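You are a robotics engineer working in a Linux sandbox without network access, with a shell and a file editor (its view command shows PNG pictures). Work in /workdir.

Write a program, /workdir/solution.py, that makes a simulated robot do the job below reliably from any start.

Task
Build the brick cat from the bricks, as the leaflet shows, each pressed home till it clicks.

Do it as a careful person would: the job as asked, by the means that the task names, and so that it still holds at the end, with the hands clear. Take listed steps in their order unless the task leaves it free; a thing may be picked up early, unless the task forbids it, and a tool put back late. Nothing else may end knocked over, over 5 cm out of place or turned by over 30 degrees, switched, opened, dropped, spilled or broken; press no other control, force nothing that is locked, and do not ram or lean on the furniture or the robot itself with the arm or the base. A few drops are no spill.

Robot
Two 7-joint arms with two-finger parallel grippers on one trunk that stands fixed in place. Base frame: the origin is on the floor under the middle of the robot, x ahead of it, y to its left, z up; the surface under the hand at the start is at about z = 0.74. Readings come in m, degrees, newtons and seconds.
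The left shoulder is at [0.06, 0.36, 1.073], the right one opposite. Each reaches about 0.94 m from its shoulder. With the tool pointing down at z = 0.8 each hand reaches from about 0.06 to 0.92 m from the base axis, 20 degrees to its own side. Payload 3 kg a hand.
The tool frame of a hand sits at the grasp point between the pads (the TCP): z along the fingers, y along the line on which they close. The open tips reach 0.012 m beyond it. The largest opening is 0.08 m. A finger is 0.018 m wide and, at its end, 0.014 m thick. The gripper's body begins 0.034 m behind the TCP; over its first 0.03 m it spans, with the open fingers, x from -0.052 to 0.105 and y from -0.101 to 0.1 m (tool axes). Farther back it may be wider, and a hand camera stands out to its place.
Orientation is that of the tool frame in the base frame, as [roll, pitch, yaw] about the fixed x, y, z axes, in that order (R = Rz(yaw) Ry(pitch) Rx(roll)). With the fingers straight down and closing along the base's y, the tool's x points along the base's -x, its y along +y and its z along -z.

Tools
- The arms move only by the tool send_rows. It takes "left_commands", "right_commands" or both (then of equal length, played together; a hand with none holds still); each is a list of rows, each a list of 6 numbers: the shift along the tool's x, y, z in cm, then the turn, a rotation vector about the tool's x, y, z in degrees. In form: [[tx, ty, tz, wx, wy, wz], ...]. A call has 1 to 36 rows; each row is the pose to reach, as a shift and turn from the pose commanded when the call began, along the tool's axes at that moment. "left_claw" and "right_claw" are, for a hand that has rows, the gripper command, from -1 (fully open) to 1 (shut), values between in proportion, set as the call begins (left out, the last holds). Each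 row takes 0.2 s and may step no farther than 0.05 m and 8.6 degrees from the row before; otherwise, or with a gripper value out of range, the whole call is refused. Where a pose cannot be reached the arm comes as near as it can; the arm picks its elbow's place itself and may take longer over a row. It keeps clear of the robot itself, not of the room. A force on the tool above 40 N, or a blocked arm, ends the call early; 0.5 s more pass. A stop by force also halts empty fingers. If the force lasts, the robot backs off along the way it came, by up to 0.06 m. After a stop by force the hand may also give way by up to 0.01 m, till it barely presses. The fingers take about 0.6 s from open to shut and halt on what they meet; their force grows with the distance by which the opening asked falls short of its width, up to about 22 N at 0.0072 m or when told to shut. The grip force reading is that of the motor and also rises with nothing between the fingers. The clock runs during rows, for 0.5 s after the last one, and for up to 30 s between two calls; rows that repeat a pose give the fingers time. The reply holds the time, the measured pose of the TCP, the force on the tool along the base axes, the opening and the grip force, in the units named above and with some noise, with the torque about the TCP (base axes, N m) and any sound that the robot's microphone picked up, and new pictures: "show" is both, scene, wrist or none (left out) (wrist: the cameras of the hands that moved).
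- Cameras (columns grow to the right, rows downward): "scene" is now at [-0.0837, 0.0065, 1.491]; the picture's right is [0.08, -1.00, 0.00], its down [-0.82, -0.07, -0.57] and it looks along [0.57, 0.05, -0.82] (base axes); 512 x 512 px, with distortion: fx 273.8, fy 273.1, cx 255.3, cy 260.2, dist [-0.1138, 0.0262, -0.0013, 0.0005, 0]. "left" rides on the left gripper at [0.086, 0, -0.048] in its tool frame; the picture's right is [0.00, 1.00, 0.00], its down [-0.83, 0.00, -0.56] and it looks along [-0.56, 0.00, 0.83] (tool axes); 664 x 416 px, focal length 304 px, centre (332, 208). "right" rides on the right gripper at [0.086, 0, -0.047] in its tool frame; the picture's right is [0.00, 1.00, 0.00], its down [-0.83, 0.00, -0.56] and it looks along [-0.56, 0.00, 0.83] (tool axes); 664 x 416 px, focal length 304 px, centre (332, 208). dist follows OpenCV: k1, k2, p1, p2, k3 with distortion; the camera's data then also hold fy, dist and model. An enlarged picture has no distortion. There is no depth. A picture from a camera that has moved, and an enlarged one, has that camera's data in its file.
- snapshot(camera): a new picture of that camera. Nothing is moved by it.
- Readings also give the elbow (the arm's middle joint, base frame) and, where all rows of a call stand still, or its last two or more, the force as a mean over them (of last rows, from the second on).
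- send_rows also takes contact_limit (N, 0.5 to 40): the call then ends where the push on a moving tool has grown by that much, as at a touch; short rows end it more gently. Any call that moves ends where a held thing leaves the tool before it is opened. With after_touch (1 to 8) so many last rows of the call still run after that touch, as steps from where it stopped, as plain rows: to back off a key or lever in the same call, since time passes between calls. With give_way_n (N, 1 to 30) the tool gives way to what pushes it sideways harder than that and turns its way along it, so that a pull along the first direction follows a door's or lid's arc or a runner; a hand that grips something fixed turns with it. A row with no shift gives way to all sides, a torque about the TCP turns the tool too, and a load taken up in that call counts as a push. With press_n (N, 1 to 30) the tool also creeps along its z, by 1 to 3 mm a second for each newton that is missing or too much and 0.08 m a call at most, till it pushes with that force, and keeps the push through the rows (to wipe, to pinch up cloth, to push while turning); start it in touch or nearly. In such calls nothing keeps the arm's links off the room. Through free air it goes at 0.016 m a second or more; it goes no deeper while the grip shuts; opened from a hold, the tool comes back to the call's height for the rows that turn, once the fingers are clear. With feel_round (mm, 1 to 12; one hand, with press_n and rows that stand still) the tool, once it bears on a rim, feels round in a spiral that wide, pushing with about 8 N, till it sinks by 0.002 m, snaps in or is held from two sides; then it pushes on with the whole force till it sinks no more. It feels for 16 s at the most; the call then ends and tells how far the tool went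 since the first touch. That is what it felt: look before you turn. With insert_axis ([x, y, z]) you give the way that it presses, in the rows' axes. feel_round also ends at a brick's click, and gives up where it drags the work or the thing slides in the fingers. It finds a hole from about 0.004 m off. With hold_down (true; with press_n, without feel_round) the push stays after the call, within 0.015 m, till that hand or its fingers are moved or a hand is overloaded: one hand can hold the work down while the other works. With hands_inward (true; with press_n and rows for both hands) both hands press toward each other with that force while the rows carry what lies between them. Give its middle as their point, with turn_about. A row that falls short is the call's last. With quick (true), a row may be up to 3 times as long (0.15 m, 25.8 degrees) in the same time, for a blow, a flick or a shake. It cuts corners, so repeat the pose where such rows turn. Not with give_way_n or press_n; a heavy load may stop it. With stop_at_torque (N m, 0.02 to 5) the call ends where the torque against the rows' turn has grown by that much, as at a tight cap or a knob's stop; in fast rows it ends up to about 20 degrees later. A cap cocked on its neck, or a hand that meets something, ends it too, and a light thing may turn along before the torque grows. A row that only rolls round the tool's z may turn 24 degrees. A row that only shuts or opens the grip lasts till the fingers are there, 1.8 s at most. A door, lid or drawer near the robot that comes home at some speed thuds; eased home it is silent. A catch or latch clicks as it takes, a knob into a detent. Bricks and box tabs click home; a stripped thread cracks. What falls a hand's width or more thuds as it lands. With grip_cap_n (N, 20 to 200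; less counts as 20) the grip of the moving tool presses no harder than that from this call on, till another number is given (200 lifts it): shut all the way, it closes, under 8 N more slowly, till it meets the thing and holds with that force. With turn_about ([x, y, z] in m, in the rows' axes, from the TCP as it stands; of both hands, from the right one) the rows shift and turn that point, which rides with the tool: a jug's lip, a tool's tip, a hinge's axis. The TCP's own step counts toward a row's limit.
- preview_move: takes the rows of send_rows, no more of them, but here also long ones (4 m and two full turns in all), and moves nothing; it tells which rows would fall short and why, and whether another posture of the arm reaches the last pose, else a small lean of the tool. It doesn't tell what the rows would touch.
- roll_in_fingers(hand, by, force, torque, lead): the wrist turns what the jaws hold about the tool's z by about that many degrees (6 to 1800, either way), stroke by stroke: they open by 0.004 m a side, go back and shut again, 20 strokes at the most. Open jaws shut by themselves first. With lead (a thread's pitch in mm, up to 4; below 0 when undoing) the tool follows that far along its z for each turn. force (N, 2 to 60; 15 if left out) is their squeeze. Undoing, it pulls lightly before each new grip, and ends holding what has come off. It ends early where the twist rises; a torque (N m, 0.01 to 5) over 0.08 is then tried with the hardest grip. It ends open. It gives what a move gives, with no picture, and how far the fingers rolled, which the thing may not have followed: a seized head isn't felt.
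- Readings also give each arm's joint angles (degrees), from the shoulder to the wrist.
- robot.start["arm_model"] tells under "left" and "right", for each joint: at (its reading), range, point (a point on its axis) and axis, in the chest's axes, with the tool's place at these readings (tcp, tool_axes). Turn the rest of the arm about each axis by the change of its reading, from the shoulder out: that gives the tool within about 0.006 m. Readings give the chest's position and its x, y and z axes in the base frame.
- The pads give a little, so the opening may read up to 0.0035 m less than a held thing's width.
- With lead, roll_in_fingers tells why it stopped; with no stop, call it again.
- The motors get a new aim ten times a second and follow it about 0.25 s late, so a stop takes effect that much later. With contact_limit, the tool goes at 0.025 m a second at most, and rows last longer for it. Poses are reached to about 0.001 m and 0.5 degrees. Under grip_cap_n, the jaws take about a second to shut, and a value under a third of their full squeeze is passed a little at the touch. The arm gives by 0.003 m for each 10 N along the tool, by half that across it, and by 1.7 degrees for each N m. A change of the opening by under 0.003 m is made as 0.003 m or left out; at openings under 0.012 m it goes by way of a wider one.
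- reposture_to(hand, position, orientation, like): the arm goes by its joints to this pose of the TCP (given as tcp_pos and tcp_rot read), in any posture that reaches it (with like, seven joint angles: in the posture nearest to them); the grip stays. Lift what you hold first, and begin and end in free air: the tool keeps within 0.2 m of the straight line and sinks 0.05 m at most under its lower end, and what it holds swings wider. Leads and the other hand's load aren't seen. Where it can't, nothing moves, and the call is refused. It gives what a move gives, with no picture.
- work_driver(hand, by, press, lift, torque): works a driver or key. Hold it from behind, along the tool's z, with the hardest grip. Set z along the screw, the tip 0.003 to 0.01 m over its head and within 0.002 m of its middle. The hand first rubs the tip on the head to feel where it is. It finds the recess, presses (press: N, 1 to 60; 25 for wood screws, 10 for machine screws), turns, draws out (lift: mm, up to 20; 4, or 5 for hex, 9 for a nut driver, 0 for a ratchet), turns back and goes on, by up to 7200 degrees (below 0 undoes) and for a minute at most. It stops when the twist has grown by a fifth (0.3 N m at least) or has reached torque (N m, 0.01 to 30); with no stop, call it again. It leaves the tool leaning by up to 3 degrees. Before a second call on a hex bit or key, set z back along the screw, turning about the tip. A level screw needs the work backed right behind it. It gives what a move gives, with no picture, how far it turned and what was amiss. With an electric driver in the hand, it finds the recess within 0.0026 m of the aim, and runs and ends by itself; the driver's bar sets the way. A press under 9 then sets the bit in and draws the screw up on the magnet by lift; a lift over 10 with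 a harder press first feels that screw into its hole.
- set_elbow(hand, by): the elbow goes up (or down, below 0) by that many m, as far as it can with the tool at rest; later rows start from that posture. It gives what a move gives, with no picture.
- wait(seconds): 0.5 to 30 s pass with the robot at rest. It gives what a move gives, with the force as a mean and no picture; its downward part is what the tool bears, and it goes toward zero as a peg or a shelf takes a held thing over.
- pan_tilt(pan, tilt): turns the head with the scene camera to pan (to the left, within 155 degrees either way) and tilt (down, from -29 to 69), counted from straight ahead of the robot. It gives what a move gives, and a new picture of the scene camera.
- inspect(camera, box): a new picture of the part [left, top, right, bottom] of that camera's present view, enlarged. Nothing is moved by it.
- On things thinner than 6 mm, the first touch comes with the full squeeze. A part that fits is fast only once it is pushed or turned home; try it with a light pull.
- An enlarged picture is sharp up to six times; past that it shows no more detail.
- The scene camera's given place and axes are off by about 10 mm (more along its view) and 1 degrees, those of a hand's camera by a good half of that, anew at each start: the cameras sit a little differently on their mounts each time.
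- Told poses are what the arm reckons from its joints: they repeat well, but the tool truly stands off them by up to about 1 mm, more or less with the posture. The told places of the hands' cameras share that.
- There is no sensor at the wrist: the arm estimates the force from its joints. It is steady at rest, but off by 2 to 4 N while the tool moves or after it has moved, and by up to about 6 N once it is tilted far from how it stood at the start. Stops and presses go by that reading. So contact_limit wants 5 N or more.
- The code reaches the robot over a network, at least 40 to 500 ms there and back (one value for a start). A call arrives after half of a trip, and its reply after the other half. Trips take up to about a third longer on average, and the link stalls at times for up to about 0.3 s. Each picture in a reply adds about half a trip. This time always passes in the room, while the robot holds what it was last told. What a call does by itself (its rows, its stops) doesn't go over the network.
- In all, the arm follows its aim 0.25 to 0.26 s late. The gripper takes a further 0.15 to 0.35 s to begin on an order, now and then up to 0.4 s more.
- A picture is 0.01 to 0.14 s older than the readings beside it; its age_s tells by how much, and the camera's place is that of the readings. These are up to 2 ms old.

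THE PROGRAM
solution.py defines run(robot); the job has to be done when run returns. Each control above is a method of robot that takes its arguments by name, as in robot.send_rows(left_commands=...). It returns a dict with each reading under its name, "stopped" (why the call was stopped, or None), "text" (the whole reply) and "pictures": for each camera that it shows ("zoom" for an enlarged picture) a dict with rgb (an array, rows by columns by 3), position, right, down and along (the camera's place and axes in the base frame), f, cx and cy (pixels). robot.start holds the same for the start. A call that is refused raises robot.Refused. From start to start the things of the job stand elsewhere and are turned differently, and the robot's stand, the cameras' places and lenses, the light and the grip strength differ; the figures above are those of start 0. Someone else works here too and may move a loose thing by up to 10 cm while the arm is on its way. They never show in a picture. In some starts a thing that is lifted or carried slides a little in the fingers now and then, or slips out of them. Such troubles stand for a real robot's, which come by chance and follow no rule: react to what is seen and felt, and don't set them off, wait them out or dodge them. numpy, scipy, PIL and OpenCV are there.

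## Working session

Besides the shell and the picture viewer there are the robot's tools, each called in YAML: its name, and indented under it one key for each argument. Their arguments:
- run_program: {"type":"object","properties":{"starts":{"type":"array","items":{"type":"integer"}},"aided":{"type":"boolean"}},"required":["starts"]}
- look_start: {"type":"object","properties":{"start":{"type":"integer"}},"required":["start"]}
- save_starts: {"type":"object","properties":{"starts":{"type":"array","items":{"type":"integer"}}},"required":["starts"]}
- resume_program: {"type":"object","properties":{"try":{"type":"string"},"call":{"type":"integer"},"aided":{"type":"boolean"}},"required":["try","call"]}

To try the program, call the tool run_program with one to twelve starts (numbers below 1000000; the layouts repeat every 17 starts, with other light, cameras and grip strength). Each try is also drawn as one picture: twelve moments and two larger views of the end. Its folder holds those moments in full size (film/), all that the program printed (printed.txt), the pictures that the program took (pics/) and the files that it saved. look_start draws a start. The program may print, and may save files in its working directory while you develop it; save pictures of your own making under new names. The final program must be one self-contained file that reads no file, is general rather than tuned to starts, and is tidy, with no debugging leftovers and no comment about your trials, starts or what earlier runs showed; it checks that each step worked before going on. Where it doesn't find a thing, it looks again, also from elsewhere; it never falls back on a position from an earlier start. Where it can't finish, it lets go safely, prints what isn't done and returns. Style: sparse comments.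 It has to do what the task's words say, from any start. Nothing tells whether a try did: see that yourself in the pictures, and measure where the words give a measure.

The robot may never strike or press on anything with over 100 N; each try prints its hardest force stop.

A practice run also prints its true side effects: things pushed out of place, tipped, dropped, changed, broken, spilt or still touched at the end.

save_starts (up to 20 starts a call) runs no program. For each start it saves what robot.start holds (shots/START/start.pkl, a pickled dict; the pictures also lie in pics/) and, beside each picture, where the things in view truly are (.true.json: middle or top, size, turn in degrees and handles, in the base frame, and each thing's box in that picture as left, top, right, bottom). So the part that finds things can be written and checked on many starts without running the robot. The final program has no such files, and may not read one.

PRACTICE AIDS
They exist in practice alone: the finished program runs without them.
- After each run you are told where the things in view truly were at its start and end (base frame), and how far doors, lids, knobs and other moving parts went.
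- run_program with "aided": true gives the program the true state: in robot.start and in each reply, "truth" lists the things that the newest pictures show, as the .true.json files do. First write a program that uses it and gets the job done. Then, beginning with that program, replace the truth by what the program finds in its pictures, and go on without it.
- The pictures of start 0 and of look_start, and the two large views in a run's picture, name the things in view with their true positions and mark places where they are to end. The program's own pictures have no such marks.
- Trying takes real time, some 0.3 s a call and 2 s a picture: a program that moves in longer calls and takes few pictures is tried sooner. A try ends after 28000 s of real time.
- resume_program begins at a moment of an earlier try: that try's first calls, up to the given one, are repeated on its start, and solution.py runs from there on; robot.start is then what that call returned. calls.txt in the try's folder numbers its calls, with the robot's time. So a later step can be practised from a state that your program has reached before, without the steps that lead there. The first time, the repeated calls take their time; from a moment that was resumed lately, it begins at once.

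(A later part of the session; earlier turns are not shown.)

View /tmp/m706_0.png

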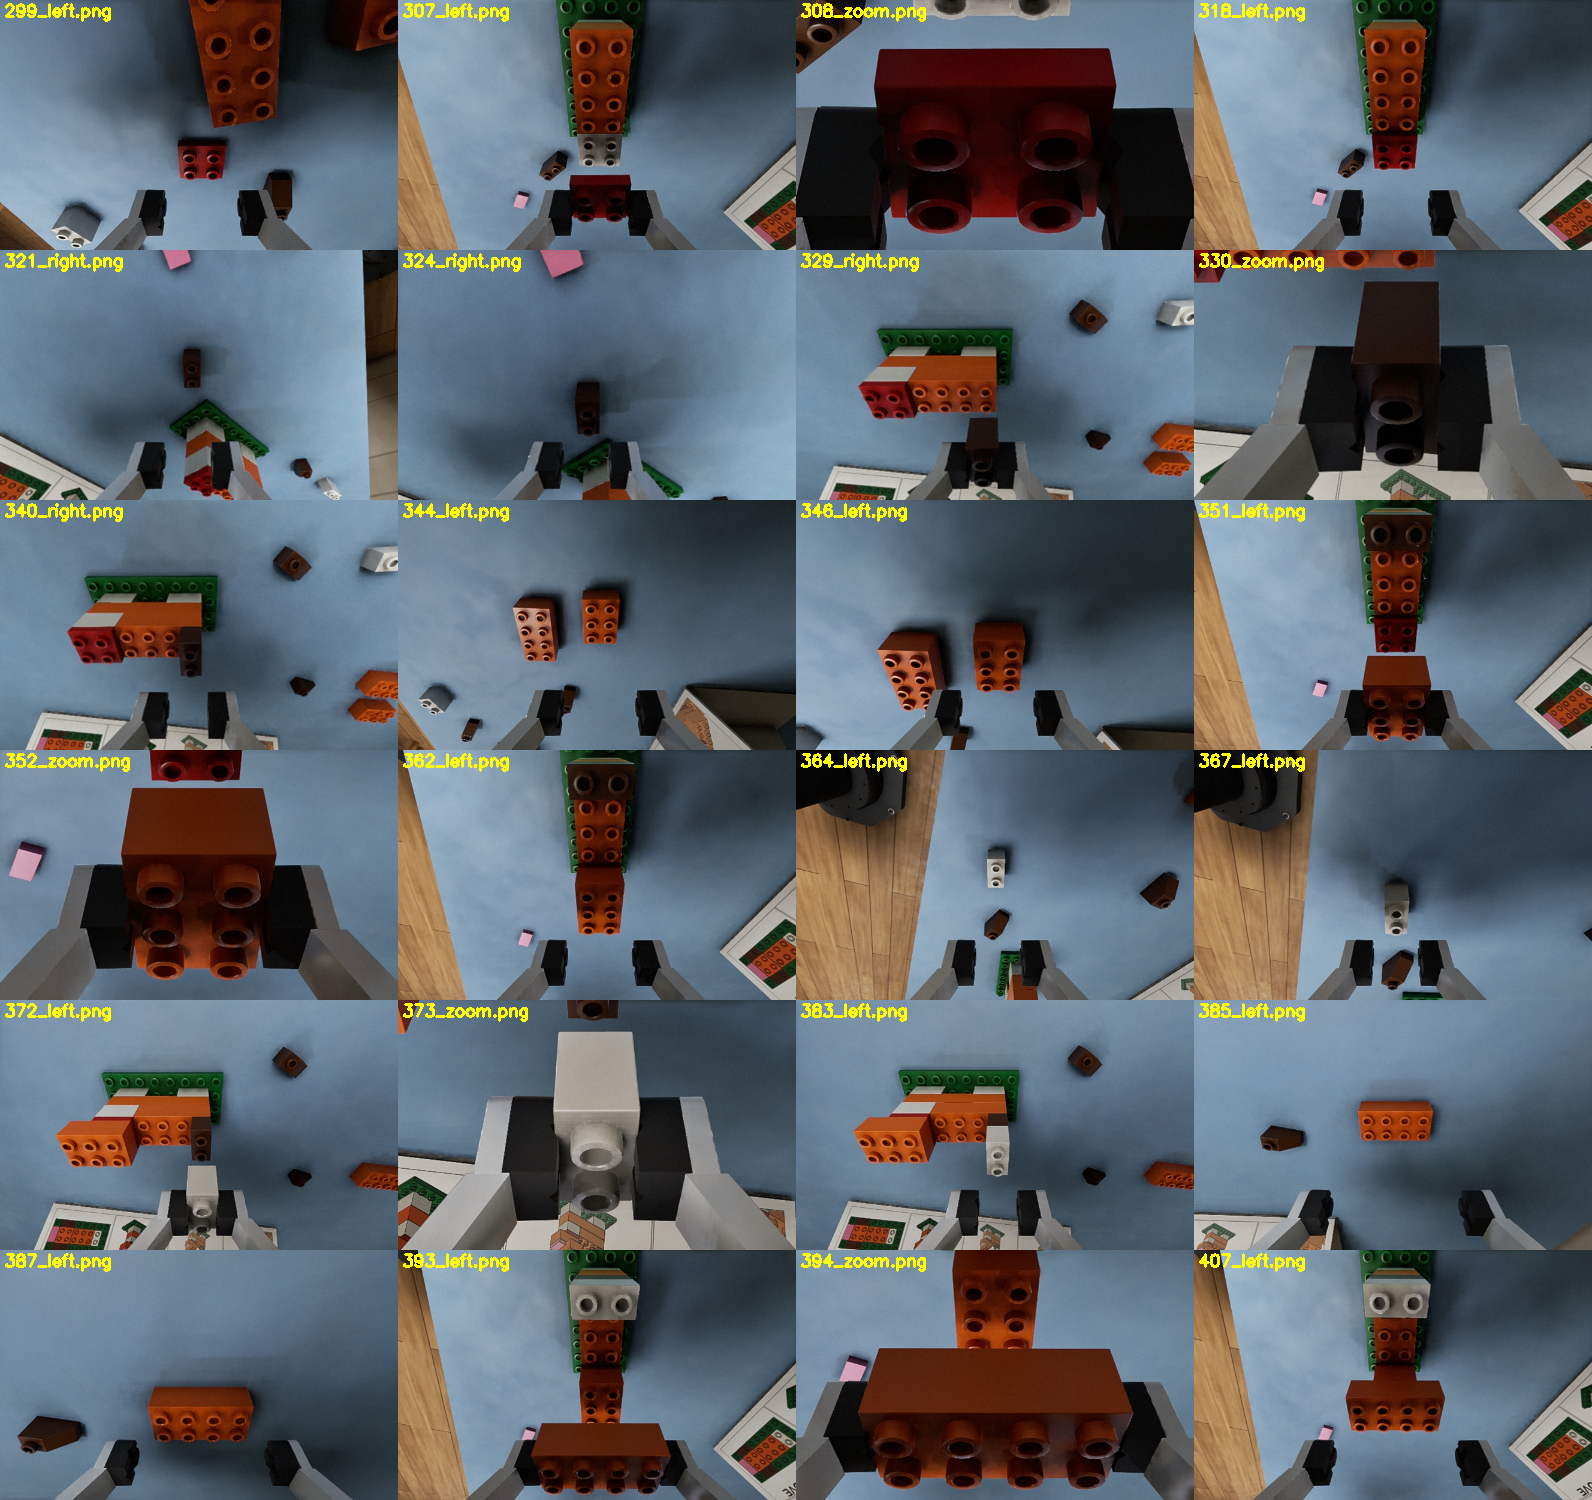

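View /tmp/m706_1.png

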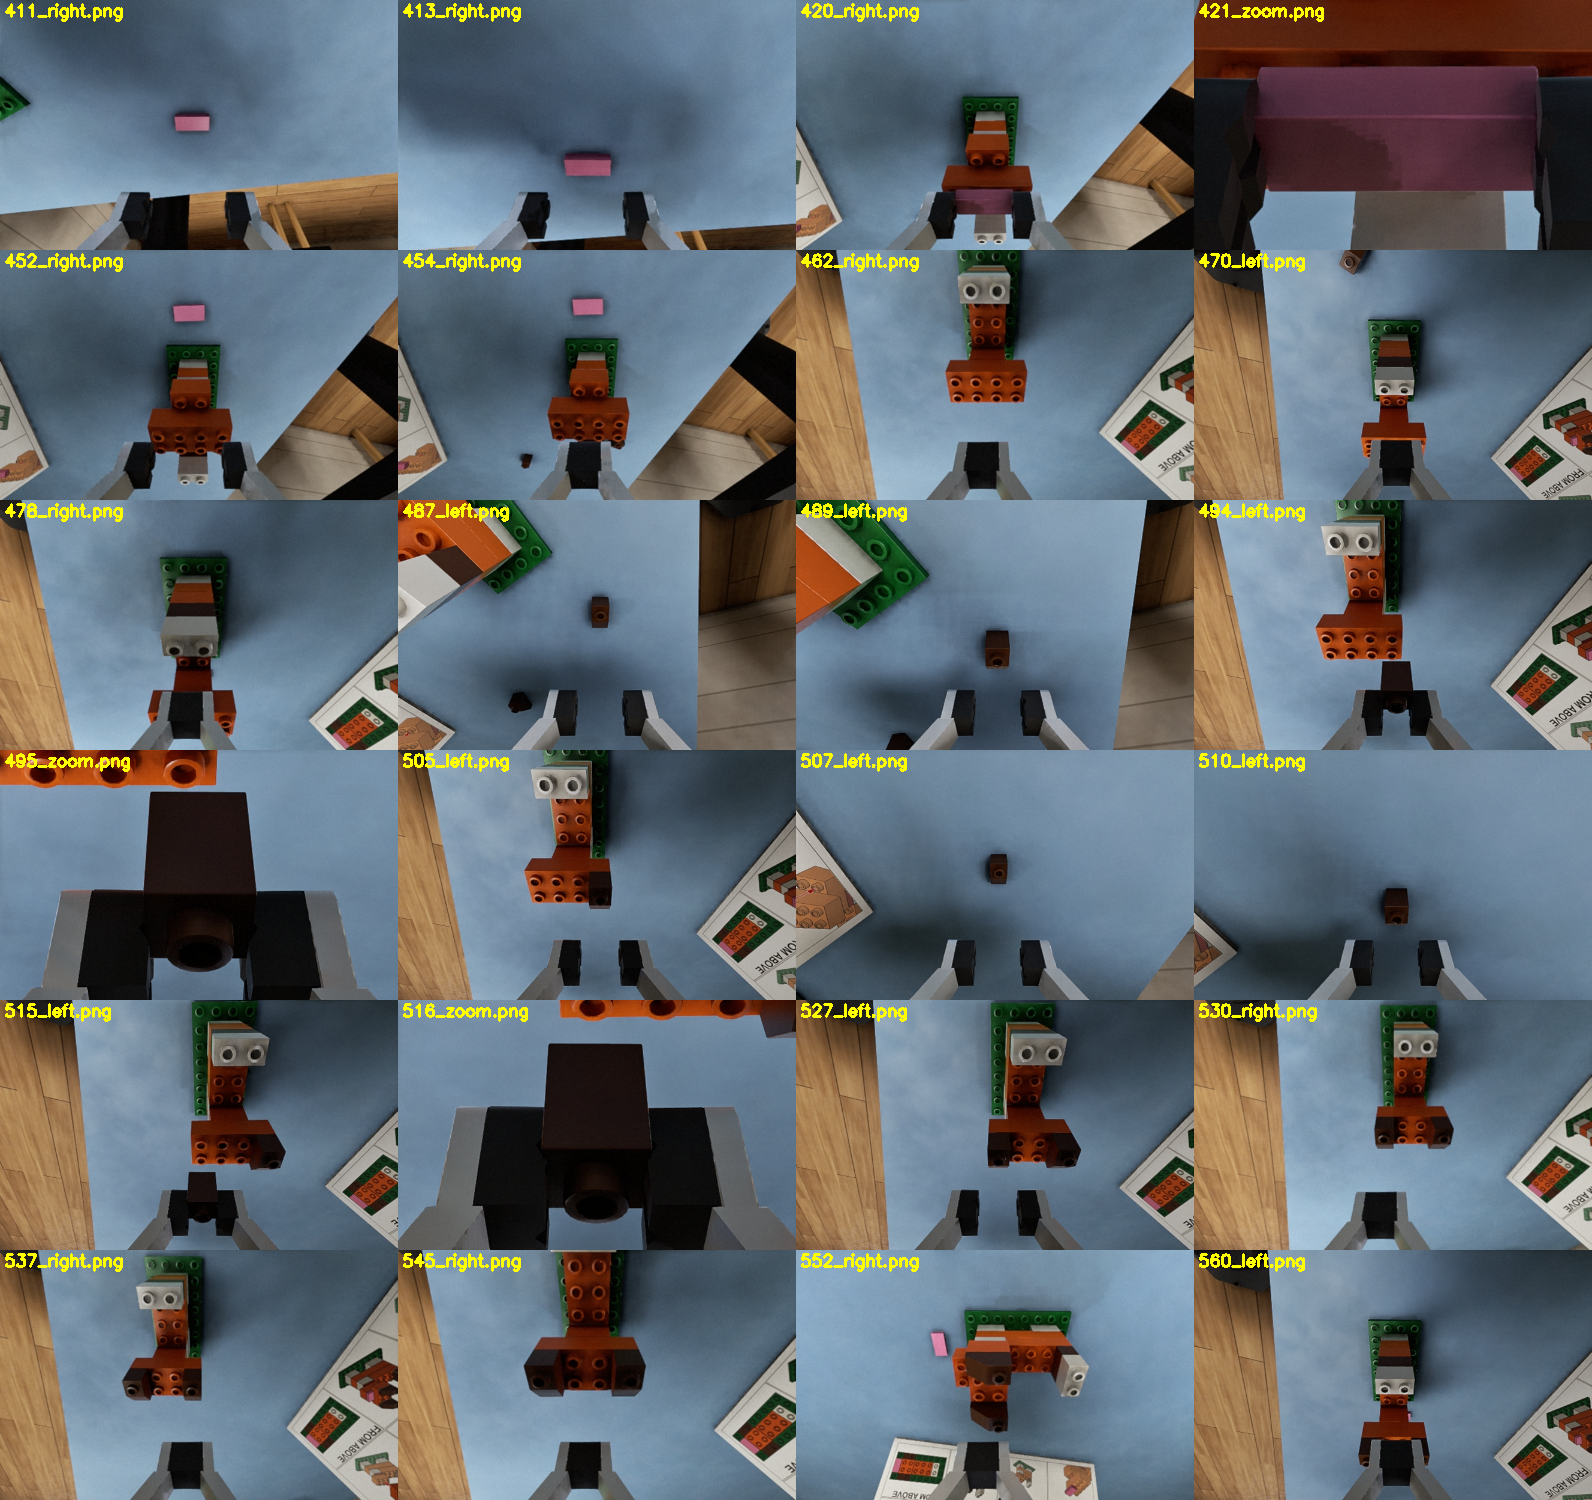

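```bash
cd /workdir && cat src/c_view.py src/d_find.py; cat runs/037_start706/pics/452_right.json | head -c 900
```

```text
# ---------------------------------------------------------------- pictures and model fitting

def told_camera(picture):
    axes = np.c_[picture["right"], picture["down"], picture["along"]]
    return frame(picture["position"], Rotation.from_matrix(axes).as_matrix())


class View:
    """One picture of a hand's camera, with the pose of that hand and the fingers that stand in view."""

    def __init__(self, picture, tool, mount, opening):
        self.tool, self.camera = tool, tool @ mount
        self.fingers = [(solid, tool) for solid in finger_solids(opening, 1.5 * MM)]
        self.focal, self.centre = picture["f"], np.array([picture["cx"], picture["cy"]]) - 0.5
        self.rgb = np.asarray(picture["rgb"], np.float32)
        self.size = np.array(self.rgb.shape[1::-1])
        self.smooth = cv2.GaussianBlur(self.rgb, (0, 0), 0.7)
        self._edge_maps = {}

    def colours(self):
        return colour_masks(self)

    def pixels(self, local):
        """Pixels of points given in the camera's own frame."""
        return local[..., :2] / np.maximum(local[..., 2:], 5 * MM) * self.focal + self.centre

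    def project(self, points):
        return self.pixels(apply(inverse(self.camera), points))

    def inside(self, pixels, border=3):
        return ((pixels >= border) & (pixels < self.size - border)).all(axis=-1)

    def hidden(self, points, blockers):
        hidden = np.zeros(len(points), bool)
        for shape, at in itertools.chain(blockers, self.fingers):
            back = inverse(at)
            hidden[~hidden] = shape.hides(apply(back, points[~hidden]), apply(back, self.camera[:3, 3]))
        return hidden

    def on_level(self, pixels, z):
        rays = np.c_[(np.atleast_2d(pixels) - self.centre) / self.focal, np.ones(len(np.atleast_2d(pixels)))]
        rays = rays @ self.camera[:3, :3].T
        return self.camera[:3, 3] + rays * (z - self.camera[2, 3]) / np.minimum(rays[:, 2:], -1e-3)

    def normals(self, local, ways):
        along = self.pixels(local + 0.1 * MM * ways) - self.pixels(local)
        along /= np.linalg.norm(along, axis=-1, keepdims=True) + 1e-12
        return np.stack([-along[..., 1], along[..., 0]], axis=-1)

    def edge_map(self, spread):
        """Edge strength, levelled against the local contrast, with twice the edge's angle as its phase."""
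        spread = round(2 ** (round(2 * np.log2(max(spread, 0.5))) / 2), 2)
        if spread not in self._edge_maps:
            image = cv2.GaussianBlur(self.smooth, (0, 0), max(0.3, 0.3 * spread))
            gx, gy = (cv2.Scharr(image, cv2.CV_32F, *order) / 32 for order in ((1, 0), (0, 1)))
            power = (gx * gx + gy * gy).sum(axis=2)
            level = 0.5 * power + cv2.GaussianBlur(power, (0, 0), 2 + spread) + 2.5 * np.median(power) + 0.5
            parts = np.dstack([(gx * gx - gy * gy).sum(axis=2) / level, 2 * (gx * gy).sum(axis=2) / level])
            parts = cv2.GaussianBlur(parts, (0, 0), 0.6 * spread)
            parts[[0, -1]] = parts[:, [0, -1]] = 0
            self._edge_maps[spread] = parts[..., 0] + 1j * parts[..., 1]
        return self._edge_maps[spread]

    def support(self, local, normals, spread):
        """How well the picture's edges bear out each model point, from about -1 to 1."""
        at = np.clip(np.rint(self.pixels(local)), 0, self.size - 1).astype(int)
        phase = (normals[..., 0] - 1j * normals[..., 1]) ** 2
        return (self.edge_map(spread)[at[..., 1], at[..., 0]] * phase).real

    def find_edges(self, pixels, normals, reach):
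        """The offset along each normal to the likeliest edge, and how distinct that edge is."""
        steps = np.arange(-np.ceil(2.5 * reach) - 2, np.ceil(2.5 * reach) + 2.1, 0.5, dtype=np.float32)
        profile = 0
        for aside in (-1.2, 0, 1.2):
            at = (pixels + aside * normals[:, ::-1] * (1, -1))[:, None] + steps[:, None] * normals[:, None]
            profile = profile + cv2.remap(self.smooth, at.astype(np.float32), None, cv2.INTER_LINEAR,
                                          borderMode=cv2.BORDER_REPLICATE) / 3
        slope = np.linalg.norm(profile[:, 2:] - profile[:, :-2], axis=2)
        mid, before, after, steps = slope[:, 1:-1], slope[:, :-2], slope[:, 2:], steps[2:-2]
        strength = mid / (mid + 0.5 * mid.max(axis=1, keepdims=True) + 4)
        merit = strength * np.exp(-0.5 * (steps / reach) ** 2) * ((mid >= before) & (mid > after))
        best = (np.arange(len(mid)), merit.argmax(axis=1))
        bend = np.minimum(before[best] - 2 * mid[best] + after[best], -1e-6)
        offset = steps[best[1]] + 0.5 * np.clip(0.5 * (before[best] - after[best]) / bend, -0.5, 0.5)
        return offset, (merit[best] > 0) * mid[best] ** 2 / (mid[best] ** 2 + 36)


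class Sighting:
    """The edges of a body that one picture should show. Bodies are lists of (shape, pose)."""

    def __init__(self, view, body, pose, blockers=()):
        self.view = view
        eye = view.camera[:3, 3]
        edges = [(at, *shape.edges_for(apply(inverse(pose @ at), eye))) for shape, at in body]
        points = np.vstack([apply(at, points) for at, points, _ in edges])
        ways = np.vstack([ways @ at[:3, :3].T for at, _, ways in edges])
        world = apply(pose, points)
        seen = view.inside(view.project(world))
        seen[seen] = ~view.hidden(world[seen], [(shape, pose @ at) for shape, at in body] + list(blockers))
        self.points, self.ways = points[seen], ways[seen]
        self.scale = view.focal * MM / max(norm(world[seen].mean(axis=0) - eye), 0.02) if seen.any() else 1.0

    def scores(self, poses, spread, most=None):
        """Mean edge support for each of many poses of the body in the base frame; spread in mm."""
        if not len(self.points):
            return np.zeros(len(poses))
        pick = np.linspace(0, len(self.points) - 1, min(most or len(self.points), len(self.points))).astype(int)
        points, ways = self.points[pick].astype(np.float32), self.ways[pick].astype(np.float32)
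        poses = (inverse(self.view.camera) @ np.asarray(poses)).astype(np.float32)
        out = []
        for chunk in np.array_split(poses, len(poses) // 500 + 1):
            axes = chunk[:, :3, :3].transpose(0, 2, 1)
            local = points @ axes + chunk[:, None, :3, 3]
            normals = self.view.normals(local, ways @ axes)
            out.append(self.view.support(local, normals, spread * self.scale).mean(axis=1))
        return np.concatenate(out)

    def score(self, pose):
        return float(self.scores([pose], 0.25)[0])


def fit(sightings, placer, sigmas, reaches=(0.9, 0.6, 0.4, 0.3, 0.2, 0.2)):
    """Moves models onto the pictures' edges.

    placer(x) gives each sighting's body in its camera's frame, sigmas how far each x may stray
    from zero, and reaches how far (mm) each round searches. Returns x and its standard errors.
    """
    sigmas = np.asarray(sigmas, float)
    x, normal = np.zeros(len(sigmas)), np.diag(sigmas ** -2.0)
    for reach in reaches:
        poses = placer(x)
        varied = [placer(x + 0.01 * unit) for unit in np.eye(len(x))]
        normal, pull = np.diag(sigmas ** -2.0), -x / sigmas ** 2
        for i, sight in enumerate(sightings):
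            if len(sight.points) < 5:
                continue
            view, local = sight.view, apply(poses[i], sight.points)
            pixels, normals = view.pixels(local), view.normals(local, sight.ways @ poses[i][:3, :3].T)
            window = max(reach * sight.scale, 0.8)
            offset, weight = view.find_edges(pixels, normals, window)
            weight = weight * view.inside(pixels) / (1 + (offset / window) ** 2) ** 2
            weight /= 1.0 + (0.3 * sight.scale) ** 2
            rates = np.stack([((view.pixels(apply(other[i], sight.points)) - pixels) * normals).sum(axis=1)
                              for other in varied], axis=1) / 0.01
            normal += rates.T @ (rates * weight[:, None])
            pull += rates.T @ (offset * weight)
        x += np.linalg.solve(normal, pull)
    return x, np.sqrt(np.diag(np.linalg.inv(normal)))


def spread_of(*ranges):
    """All combinations of the values from -limit to limit, for each (limit, step)."""
    axes = [np.arange(-round(limit / step), round(limit / step) + 1.0) * step for limit, step in ranges]
    return np.stack(np.meshgrid(*axes, indexing="ij"), axis=-1).reshape(-1, len(axes))


def slid(pose, moves):
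    """The pose slid by each row of (x mm, y mm, z mm, yaw) along the base axes."""
    out = np.tile(pose, (len(moves), 1, 1))
    out[:, :3, :3] = Rotation.from_euler("z", moves[:, 3:], degrees=True).as_matrix() @ pose[:3, :3]
    out[:, :3, 3] += moves[:, :3] * MM
    return out


# ---------------------------------------------------------------- finding things

WORK_AREA = ((0.45, 1.02), (-0.5, 0.55))
NOSE_HEADING = -90


@dataclass(eq=False)
class Piece:
    shape: Shape
    pose: np.ndarray
    score: float = 0.0
    weight: float = 0.0
    tone: float = 0.0
    slot: int | None = None

    @property
    def place(self):
        return self.pose[:3, 3]

    @property
    def middle(self):
        return apply(self.pose, self.shape.middle)

    @property
    def upright(self):
        return self.pose[2, 2] > 0.995

    def matches(self, other):
        gap = inverse(self.pose) @ other.pose
        return self.shape.mould == other.shape.mould and norm(gap[:3, 3]) < 4 * MM and gap[2, 2] > 0.98 and \
            abs(wrap(yaw_of(gap), self.shape.period)) < 8

    def overlaps(self, other, by=2 * MM):
        return any(a.shape.hull.distance(apply(inverse(a.pose) @ b.pose, b.shape.inner)).min() < -by
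                   for a, b in ((self, other), (other, self)))

    def runs_into(self, things):
        return any(self.overlaps(Piece(*thing)) for thing in things)


def within(region, pose):
    return all(low < value < high for value, (low, high) in zip(pose[:3, 3], region))


def colour_masks(view):
    red, green, blue = cv2.GaussianBlur(view.rgb, (0, 0), 1.2).transpose(2, 0, 1)
    total = red + green + blue + 18
    warmth, tint = (red - blue) / total, (green - (red + blue) / 2) / total
    masks = {"green": tint > 0.11,
             "red": (warmth > 0.17) & (-tint > 0.32 * warmth),
             "orange": (warmth > 0.15) & (-tint <= 0.32 * warmth) & (tint < 0.08),
             "pink": (tint < -0.012) & (warmth <= 0.22) & (-tint > 0.45 * warmth) & (warmth > -0.03) & (total > 150)}
    masks["white"] = ~np.any(list(masks.values()), axis=0) & (warmth > -0.045)
    masks["brown"] = (masks["orange"] & (warmth < 0.5)) | (masks["white"] & (total < 120))
    return masks


def silhouette(view, corners, grow=0):
    mask = np.zeros(view.rgb.shape[:2], np.uint8)
    border = cv2.convexHull(np.clip(view.project(corners), -3000, 3000).round().astype(np.int32))
    cv2.fillConvexPoly(mask, border, 1)
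    cv2.polylines(mask, [border], True, int(grow > 0), 2 * int(grow) + 2)
    return mask > 0


def brownness(view, shape, pose):
    """Above zero for a brown part, below for a white one. Glare may whiten a top, so the darker pixels decide."""
    corners = apply(pose, shape.solid.corners)
    inside = silhouette(view, corners)
    if inside.sum() < 10:
        return 0.0
    around = silhouette(view, corners, 0.6 * np.sqrt(inside.sum())) & ~silhouette(view, corners, 2)
    pixels = view.smooth[inside]
    warmth = np.percentile((pixels[:, 0] - pixels[:, 2]) / (pixels.sum(axis=1) + 18), 85)
    return warmth - 0.09 - 0.17 * np.percentile(pixels.mean(axis=1), 25) / (np.median(view.smooth[around]) + 1)


def has_colour(view, shape, pose):
    inside = silhouette(view, apply(pose, shape.hull.corners))
    if inside.sum() < 20 or view.colours[shape.colour][inside].mean() < 0.25:
        return False
    return shape.colour not in ("white", "brown") or (brownness(view, shape, pose) > 0) == (shape.colour == "brown")


def alone(shape):
    return [(shape, np.eye(4))]


def search(view, body, pose, blockers, stages, deep=0):
    """The best match near the pose. Stages are (mm, step, degrees, step); deep is how far off the camera may be."""
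    for far, step, turn, turn_step in stages:
        moves = spread_of((far, step), (far, step), (min(deep, 3 * far), 3 * step), (turn, turn_step))
        ray = pose[:3, 3] - view.camera[:3, 3]
        moves[:, :2] += moves[:, 2:3] * ray[:2] / ray[2]
        poses = slid(pose, moves)
        pose = poses[Sighting(view, body, pose, blockers).scores(poses, 0.7 * step, 200).argmax()]
    return pose


def settle(view, body, pose, blockers=(), stages=((3, 1, 6, 2),)):
    """Finds a body that stands on the table near the pose. Returns its pose, score and number of edge points."""
    pose = search(view, body, pose, blockers, stages)
    sight, back = Sighting(view, body, pose, blockers), inverse(view.camera)
    x, _ = fit([sight], lambda x: [back @ slid(pose, x[None])[0]], (3, 3, 0.3, 5), (0.8, 0.5, 0.3, 0.3))
    found = slid(pose, x[None])[0]
    return shifted(found, -x[2] * MM * UP), sight.score(found), len(sight.points)


def refine(views, body, pose, blockers, sigmas):
    """Fits all six ways in which a body may be off. Returns its pose and score."""
    sights = [Sighting(view, body, pose, blockers) for view in views]
    backs = [inverse(view.camera) @ pose for view in views]
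    x, _ = fit(sights, lambda x: [back @ nudge(x) for back in backs], sigmas)
    return pose @ nudge(x), max(sight.score(pose @ nudge(x)) for sight in sights)


# A held part sits as it was taken, has slid down, or has swung round: a handicap and search stages for each.
SEATINGS = [(0.0, [((1.2, 0.4), (1.2, 0.4), (0, 1))]),
            (0.1, [((1, 0.5), (10, 0.5), (0, 1))]),
            (0.25, [((9, 1), (9, 1), (24, 3)), ((1.2, 0.4), (1.2, 0.4), (3, 1))])]


def find_held(views, piece):
    """The pose of a held part in the tool frame, and its score."""
    tool, body, across = views[0].tool, alone(piece.shape), np.abs(piece.pose[1, :3])
    found = []
    for handicap, stages in SEATINGS:
        pose = tool @ piece.pose
        for ranges in stages:
            moves = np.array([nudge((x, 0, z, 0, pitch, 0)) for x, z, pitch in spread_of(*ranges)])
            poses = tool @ moves @ inverse(tool) @ pose
            scores = sum(Sighting(view, body, pose).scores(poses, 0.7 * ranges[0][1], 150) for view in views)
            pose = poses[scores.argmax()]
        for _ in range(2):
            pose, score = refine(views, body, pose, (), np.r_[2 - 1.7 * across, 0.03 + 2 * across * (len(stages) > 1)])
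        found.append((inverse(tool) @ pose, score - handicap))
        if score > 0.57:
            break
    return max(found, key=lambda result: result[1])


def in_full_view(view, piece, blockers):
    """Whether the piece's top and a strip round it are to be seen."""
    half = piece.shape.size[:2] / 2 + 6 * MM
    rim = apply(piece.pose, [(i * half[0], j * half[1], z) for i in (-1, 0, 1) for j in (-1, 0, 1)
                             for z in (0, max(piece.shape.top, 12 * MM))])
    return view.inside(view.project(rim)).all() and not view.hidden(rim, ()).any() and \
        not view.hidden(rim[1::2], blockers).any()


def stud_map(view, z, region, step):
    """How much each point of a level grid looks like the top of a stud."""
    xs, ys = (np.arange(low, high, step) for low, high in region)
    grid = np.stack([*np.meshgrid(xs, ys, indexing="ij"), np.full((len(xs), len(ys)), z)], axis=-1)
    pixels, back = view.project(grid), inverse(view.camera)
    at = np.clip(pixels, 0, view.size - 1).astype(int)
    spread = 0.35 * step * view.focal / max(view.camera[2, 3] - z, 0.05) / 1.2
    busy = cv2.blur(np.abs(view.edge_map(spread)), (7, 7))
    worth = view.inside(pixels) & (busy[at[..., 1], at[..., 0]] > 0.12)
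    ring = BROWN_SLOPE.points[:, 2] > BRICK + MM
    points = (BROWN_SLOPE.points[ring] - (*BROWN_SLOPE.studs[0], BROWN_SLOPE.top))
    local = apply(back, grid[worth][:, None] + points).astype(np.float32)
    normals = view.normals(local, (BROWN_SLOPE.ways[ring] @ back[:3, :3].T).astype(np.float32))
    out = np.zeros(grid.shape[:2], np.float32)
    out[worth] = view.support(local, normals, spread).mean(axis=1)
    return out


def peaks(image, size, least, most):
    tops = np.argwhere((image >= cv2.dilate(image, np.ones((size, size)))) & (image > least))
    return tops[np.argsort(-image[tuple(tops.T)])[:most]]


def stud_guesses(view, shapes, table, region, step=1.25 * MM):
    """Poses at which a shape's pattern of studs fits the picture."""
    maps = {top: cv2.dilate(stud_map(view, table + top, region, step), np.ones((2, 2)))
            for top in {shape.top for shape in shapes}}
    corner = np.array([region[0][0], region[1][0]])
    for shape in shapes:
        studs = maps[shape.top]
        spots = np.argwhere(studs > 0.12)
        if not len(spots):
            continue
        padded = np.pad(studs, 110)
        yaws = np.arange(0, min(shape.period, 180), min(12, 0.12 / norm(shape.size[:2] / 2)))
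        best, best_yaw = np.zeros_like(studs), np.zeros_like(studs)
        for yaw in yaws if len(shape.studs) > 1 else [0]:
            offsets = shape.studs - shape.studs.mean(axis=0)
            offsets = np.rint(offsets @ rotation((0, 0, yaw))[:2, :2].T / step).astype(int)
            total = sum(padded[110 + i:110 + i + studs.shape[0], 110 + j:110 + j + studs.shape[1]] for i, j in offsets)
            best_yaw[total > best], best = yaw, np.maximum(best, total)
        colour = cv2.blur(view.colours[shape.colour].astype(np.float32), (15, 15))
        tops = peaks(best / len(shape.studs), 9, 0.15, 400)
        places = np.c_[corner + (tops - 0.5) * step, np.full(len(tops), table + shape.height)]
        at = np.clip(view.project(places), 0, view.size - 1).astype(int)
        for top, place in itertools.compress(zip(tops, places), colour[at[:, 1], at[:, 0]] > 0.03):
            turns = np.arange(0, 360, 6) if shape.sloped else best_yaw[tuple(top)] + np.array([0, -5, 5, -10, 10])
            yield shape, [flat(*place[:2], table, yaw) @ flat(*-shape.studs.mean(axis=0), 0) for yaw in turns]


def colour_patches(view, colour, z, areas):
    """Rough poses of the patches of a colour at height z whose size in square mm lies within the limits."""
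    mask = cv2.morphologyEx(view.colours[colour].astype(np.uint8), cv2.MORPH_OPEN, np.ones((3, 3)))
    mask = cv2.morphologyEx(mask, cv2.MORPH_CLOSE, np.ones((5, 5)))
    for border in cv2.findContours(mask, cv2.RETR_EXTERNAL, cv2.CHAIN_APPROX_SIMPLE)[0]:
        middle, sides, yaw = cv2.minAreaRect((view.on_level(border[:, 0], z)[:, :2] / MM).astype(np.float32))
        if areas[0] < sides[0] * sides[1] < areas[1]:
            yield flat(*np.array(middle) * MM, z, yaw + 90 * (sides[0] < sides[1]))


def on_same_studs(piece, shapes):
    """The other readings of a piece's studs: other parts, or the same one a row further."""
    for shape, turn in itertools.product(shapes, (0, 90, 180, 270)):
        if shape.top == piece.shape.top and len(shape.studs) and turn < shape.period:
            studs = shape.studs @ rotation((0, 0, turn))[:2, :2].T
            shifts, shared = np.unique((piece.shape.studs[:, None] - studs).reshape(-1, 2).round(5) + 0.0,
                                       axis=0, return_counts=True)
            for shift in shifts[shared >= 0.66 * min(len(studs), len(piece.shape.studs))]:
                yield shape, piece.pose @ flat(*shift, 0, turn)


def find_pieces(view, shapes, table, region, known=(), likely=()):
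    """All parts of these shapes that stand upright on the table. Known things are (shape, pose)."""
    def is_free(pose):
        return within(region, pose) and not view.hidden(apply(pose, [(0, 0, 5 * MM), (0, 0, 15 * MM)]), known).all()

    def tried(guesses):
        for shape, pose, stages in guesses:
            pose, score, count = settle(view, alone(shape), pose, known, stages)
            piece = Piece(shape, pose, score, (score - 0.22) * count)
            if score > 0.3 and count > 0.3 * len(shape.points) and not piece.runs_into(known):
                if has_colour(view, shape, pose) or (score > 0.55 and shape is RED_PLATE):
                    yield piece

    rough = [piece for piece in likely if is_free(piece.pose)]
    for shape, poses in stud_guesses(view, [shape for shape in shapes if len(shape.studs)], table, region):
        if is_free(poses[0]):
            sights = [Sighting(view, alone(shape), pose, known) for pose in poses[::10]]
            scores = np.concatenate([sight.scores(poses[10 * i:10 * i + 10], 0.8) for i, sight in enumerate(sights)])
            if scores.max() > 0.15:
                rough.append(Piece(shape, poses[scores.argmax()], scores.max()))
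    rough.sort(key=lambda piece: -piece.score)
    guesses = [(shape, piece.pose, ((2, 1, 6, 3),)) for shape in shapes
               for piece in [piece for piece in rough if piece.shape is shape][:12]]
    if PINK_TILE in shapes:
        patches = [shifted(pose, -PLATE * UP) for pose in colour_patches(view, "pink", table + PLATE, (100, 3000))]
        guesses += [(PINK_TILE, pose @ flat(0, 0, 0, turn), ((8, 2, 30, 6), (2, 1, 6, 3)))
                    for pose in patches if is_free(pose) for turn in (0, 60, 120)]
    found = sift(tried(guesses))
    others = [(shape, pose, ()) for piece in found if piece.upright for shape, pose in on_same_studs(piece, shapes)
              if Sighting(view, alone(shape), pose, known).scores([pose], 0.4)[0] > 0.5 * piece.score]
    others += [(PINK_TILE, piece.pose @ nudge((0, 0, PLATE / MM, 180, 0, 0)), ())
               for piece in found if piece.shape is PINK_TILE]
    return sift(found + list(tried(others)))


def sift(pieces):
    """Of pieces that take up the same room, keeps the one with the most evidence."""
    kept = []
    for piece in sorted(pieces, key=lambda piece: -piece.weight):
        if not any(piece.overlaps(other) for other in kept):
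            kept.append(piece)
    return kept


def unexplained_places(views, shape, known, table, step=5 * MM):
    """Where the views agree on the shape's colour although nothing known is there, likeliest first."""
    axes = [np.arange(low, high, step) for low, high in (*WORK_AREA, (table + 3 * MM, table + 0.14))]
    grid = np.stack(np.meshgrid(*axes, indexing="ij"), axis=-1).astype(np.float32)
    votes = []
    for view in views:
        marks = np.where(view.colours[shape.colour], 1, -1).astype(np.int8)
        for other, at in known:
            if other.colour in (None, shape.colour):
                marks[silhouette(view, apply(at, other.hull.corners), 2) & (marks > 0)] = 0
        _, patch, boxes, _ = cv2.connectedComponentsWithStats((marks > 0).astype(np.uint8))
        largest = 2 * norm(shape.size) * view.focal / max(view.camera[2, 3] - table - 0.06, 0.05)
        marks[(marks > 0) & (boxes[patch, 2:4].max(axis=-1) > largest)] = 0
        pixels = view.project(grid)
        at = np.clip(pixels, 0, view.size - 1).astype(int)
        votes.append(marks[at[..., 1], at[..., 0]] * view.inside(pixels))
    open_ = sum(vote > 0 for vote in votes) > 1
    total = np.zeros(open_.shape, np.float32)
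    for view, vote in zip(views, votes):
        total[open_] += np.where(vote[open_] < 0, -1.5, vote[open_]) * ~view.hidden(grid[open_], known)
    total = np.maximum(total - 1, 0)
    for _ in range(3):
        peak = grid[np.unravel_index(gaussian_filter(total, 1.5).argmax(), total.shape)]
        near = np.linalg.norm(grid - peak, axis=-1) < 0.5 * norm(shape.size) + step
        if total[near].sum() > 0:
            yield np.average(grid[near], axis=0, weights=total[near])
        total[near] = 0


def can_rest(piece, fixtures, loose, table):
    """Whether a part can lie like this: not inside the cat, and flat on the table or else touching something."""
    shape, pose = piece.shape, piece.pose
    if Room(table, fixtures).gap(shape, pose) < -5 * MM or piece.runs_into(fixtures):
        return False
    lies_flat = (shape.hull.planes[:, :3] @ pose[2, :3]).min() < -0.985
    on_table = apply(pose, shape.hull.corners)[:, 2].min() < table + 4 * MM
    return (lies_flat and on_table) or Room(table, fixtures + loose).gap(shape, pose) < 6 * MM


def find_fallen(views, shape, place, fixtures, loose, table):
    """The part whose middle is near the place, however it lies; or None."""
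    body, known = alone(shape), fixtures + loose
    views = [view for view in views if view.inside(view.project(place), 30) and not view.hidden(place[None], known)[0]]
    views = sorted(views, key=lambda view: norm(view.camera[:3, 3] - place))[:5]

    def best_of(pose, shifts, turns, spread):
        middle = apply(pose, shape.middle)
        turned = [frame(middle, rotation(turn)) @ shifted(pose, -middle) for turn in turns]
        poses = np.repeat(turned, len(shifts), axis=0)
        poses[:, :3, 3] += np.tile(shifts, (len(turns), 1))
        poses[:, 2, 3] = np.maximum(poses[:, 2, 3], table - (poses[:, 2, :3] @ shape.hull.corners.T).min(axis=1))
        sights = [Sighting(view, body, pose) for view in views]
        weights = sum((sight.scores(poses, spread, 60) - 0.1) * len(sight.points) ** 0.5 for sight in sights)
        return weights.max(), poses[weights.argmax()]

    def polished(pose):
        _, pose = best_of(pose, MM * spread_of(*[(3, 1.5)] * 3), np.zeros((1, 3)), 1)
        _, pose = best_of(pose, MM * spread_of(*[(1.2, 1.2)] * 3), spread_of(*[(10, 5)] * 3), 0.8)
        for _ in range(2):
            pose, _ = refine(views, body, pose, known, (3, 3, 3, 6, 6, 6))
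        sights = [Sighting(view, body, pose, known) for view in views]
        counts = np.array([len(sight.points) for sight in sights])
        score = counts @ [sight.scores([pose], 0.4)[0] for sight in sights] / (counts.sum() + 20)
        coloured = counts @ [has_colour(view, shape, pose) for view in views] > 0.6 * counts.sum()
        likely = coloured and can_rest(Piece(shape, pose), fixtures, loose, table)
        return Piece(shape, pose, score, (score - 0.2) * counts.sum() * likely)

    if len(views) < 2:
        return None
    faces = [face for face in shape.solid.planes[:, :3] if face[:2].min() > -0.5 or shape.sloped]
    tilts = [(0, 0, 0), (22, 0, 0), (-22, 0, 0), (0, 22, 0), (0, -22, 0)]
    starts = [rotation((0, 0, yaw)) @ rotation(tilt) @ Rotation.align_vectors([-UP], [face])[0].as_matrix()
              for face, tilt, yaw in itertools.product(faces, tilts, range(0, 360, 12))]
    shifts = MM * (spread_of((9, 3), (9, 3), (6, 3)) - (0, 0, 3))
    rough = [best_of(frame(place - axes @ shape.middle, axes), shifts, np.zeros((1, 3)), 2) for axes in starts]
    found = [polished(pose) for _, pose in sorted(rough, key=lambda result: -result[0])[:30]]
    best = max(found, key=lambda piece: piece.weight)
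    half = flat(0, 0, shape.height / 2)
    turns = [np.zeros(3), *(angle * axis for axis in np.eye(3) for angle in (90, 180, 270))]
    found += [polished(best.pose @ half @ frame(axes=rotation(turn)) @ inverse(half)) for turn in turns]
    best = max(found, key=lambda piece: piece.weight)
    if best.upright:
        best.pose = flat(*best.place[:2], best.place[2] if best.place[2] > table + 3 * MM else table, yaw_of(best.pose))
    best.tone = sum(brownness(view, shape, best.pose) for view in views)
    return best if best.weight > 0 and best.score > 0.38 else None


def find_base(view, body, table, blockers=(), deep=0, last=None):
    """The pose of the base plate with what is built on it, wherever it lies in the view; or None."""
    patches = [pose @ flat(0, 0, -PLATE) for pose in colour_patches(view, "green", table + PLATE, (1500, 16000))
               if within(WORK_AREA, pose)]
    best, most, heading = None, 0.0, NOSE_HEADING if last is None else yaw_of(last)
    for guess in [last] * (last is not None) + patches:
        pose = search(view, alone(BASE), guess, blockers, ((18, 2, 12, 3), (2, 0.7, 2, 0.7)), deep)
        for turn, cell in itertools.product((0, 90), spread_of((2, 1), (2, 1), (0, 1))):
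            moved = pose @ flat(*cell * PITCH, turn + 180 * (abs(wrap(yaw_of(pose) + turn - heading)) > 90))
            sight = Sighting(view, body, moved, blockers)
            score = sight.scores([moved], 0.5)[0]
            if score > 0.33 and len(sight.points) > 300 and (weight := (score - 0.25) * len(sight.points)) > most:
                best, most = moved, weight
    return best


def find_leaflet(views, table):
    """The pose of the leaflet, which faces the robot from behind the bricks, and how well it fits."""
    pose = flat(0.94, 0, table, -90)
    for far, wide, step, turn, turn_step in ((180, 280, 10, 36, 3), (12, 12, 3, 3, 1), (3, 3, 1, 1, 0.5)):
        poses = slid(pose, spread_of((far, step), (wide, step), (0, 1), (turn, turn_step)))
        scores = 0
        for view in views:
            sight = Sighting(view, alone(LEAFLET), pose)
            sight.points, sight.ways = LEAFLET.points, LEAFLET.ways
            sight.scale = view.focal * MM / norm(pose[:3, 3] - view.camera[:3, 3])
            scores = scores + sight.scores(poses, 0.6 * step, 130 if step > 5 else None) / len(views)
        pose = poses[scores.argmax()]
    return pose, float(scores.max())
{"position": [0.7302, -0.1584, 0.9372], "right": [-0.9598, -0.2804, 0.0014], "down": [-0.2309, 0.7932, 0.5636], "along": [-0.1592, 0.5406, -0.8261], "f": 303.9, "cx": 332.0, "cy": 208.0, "age_s": 0.024}
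```

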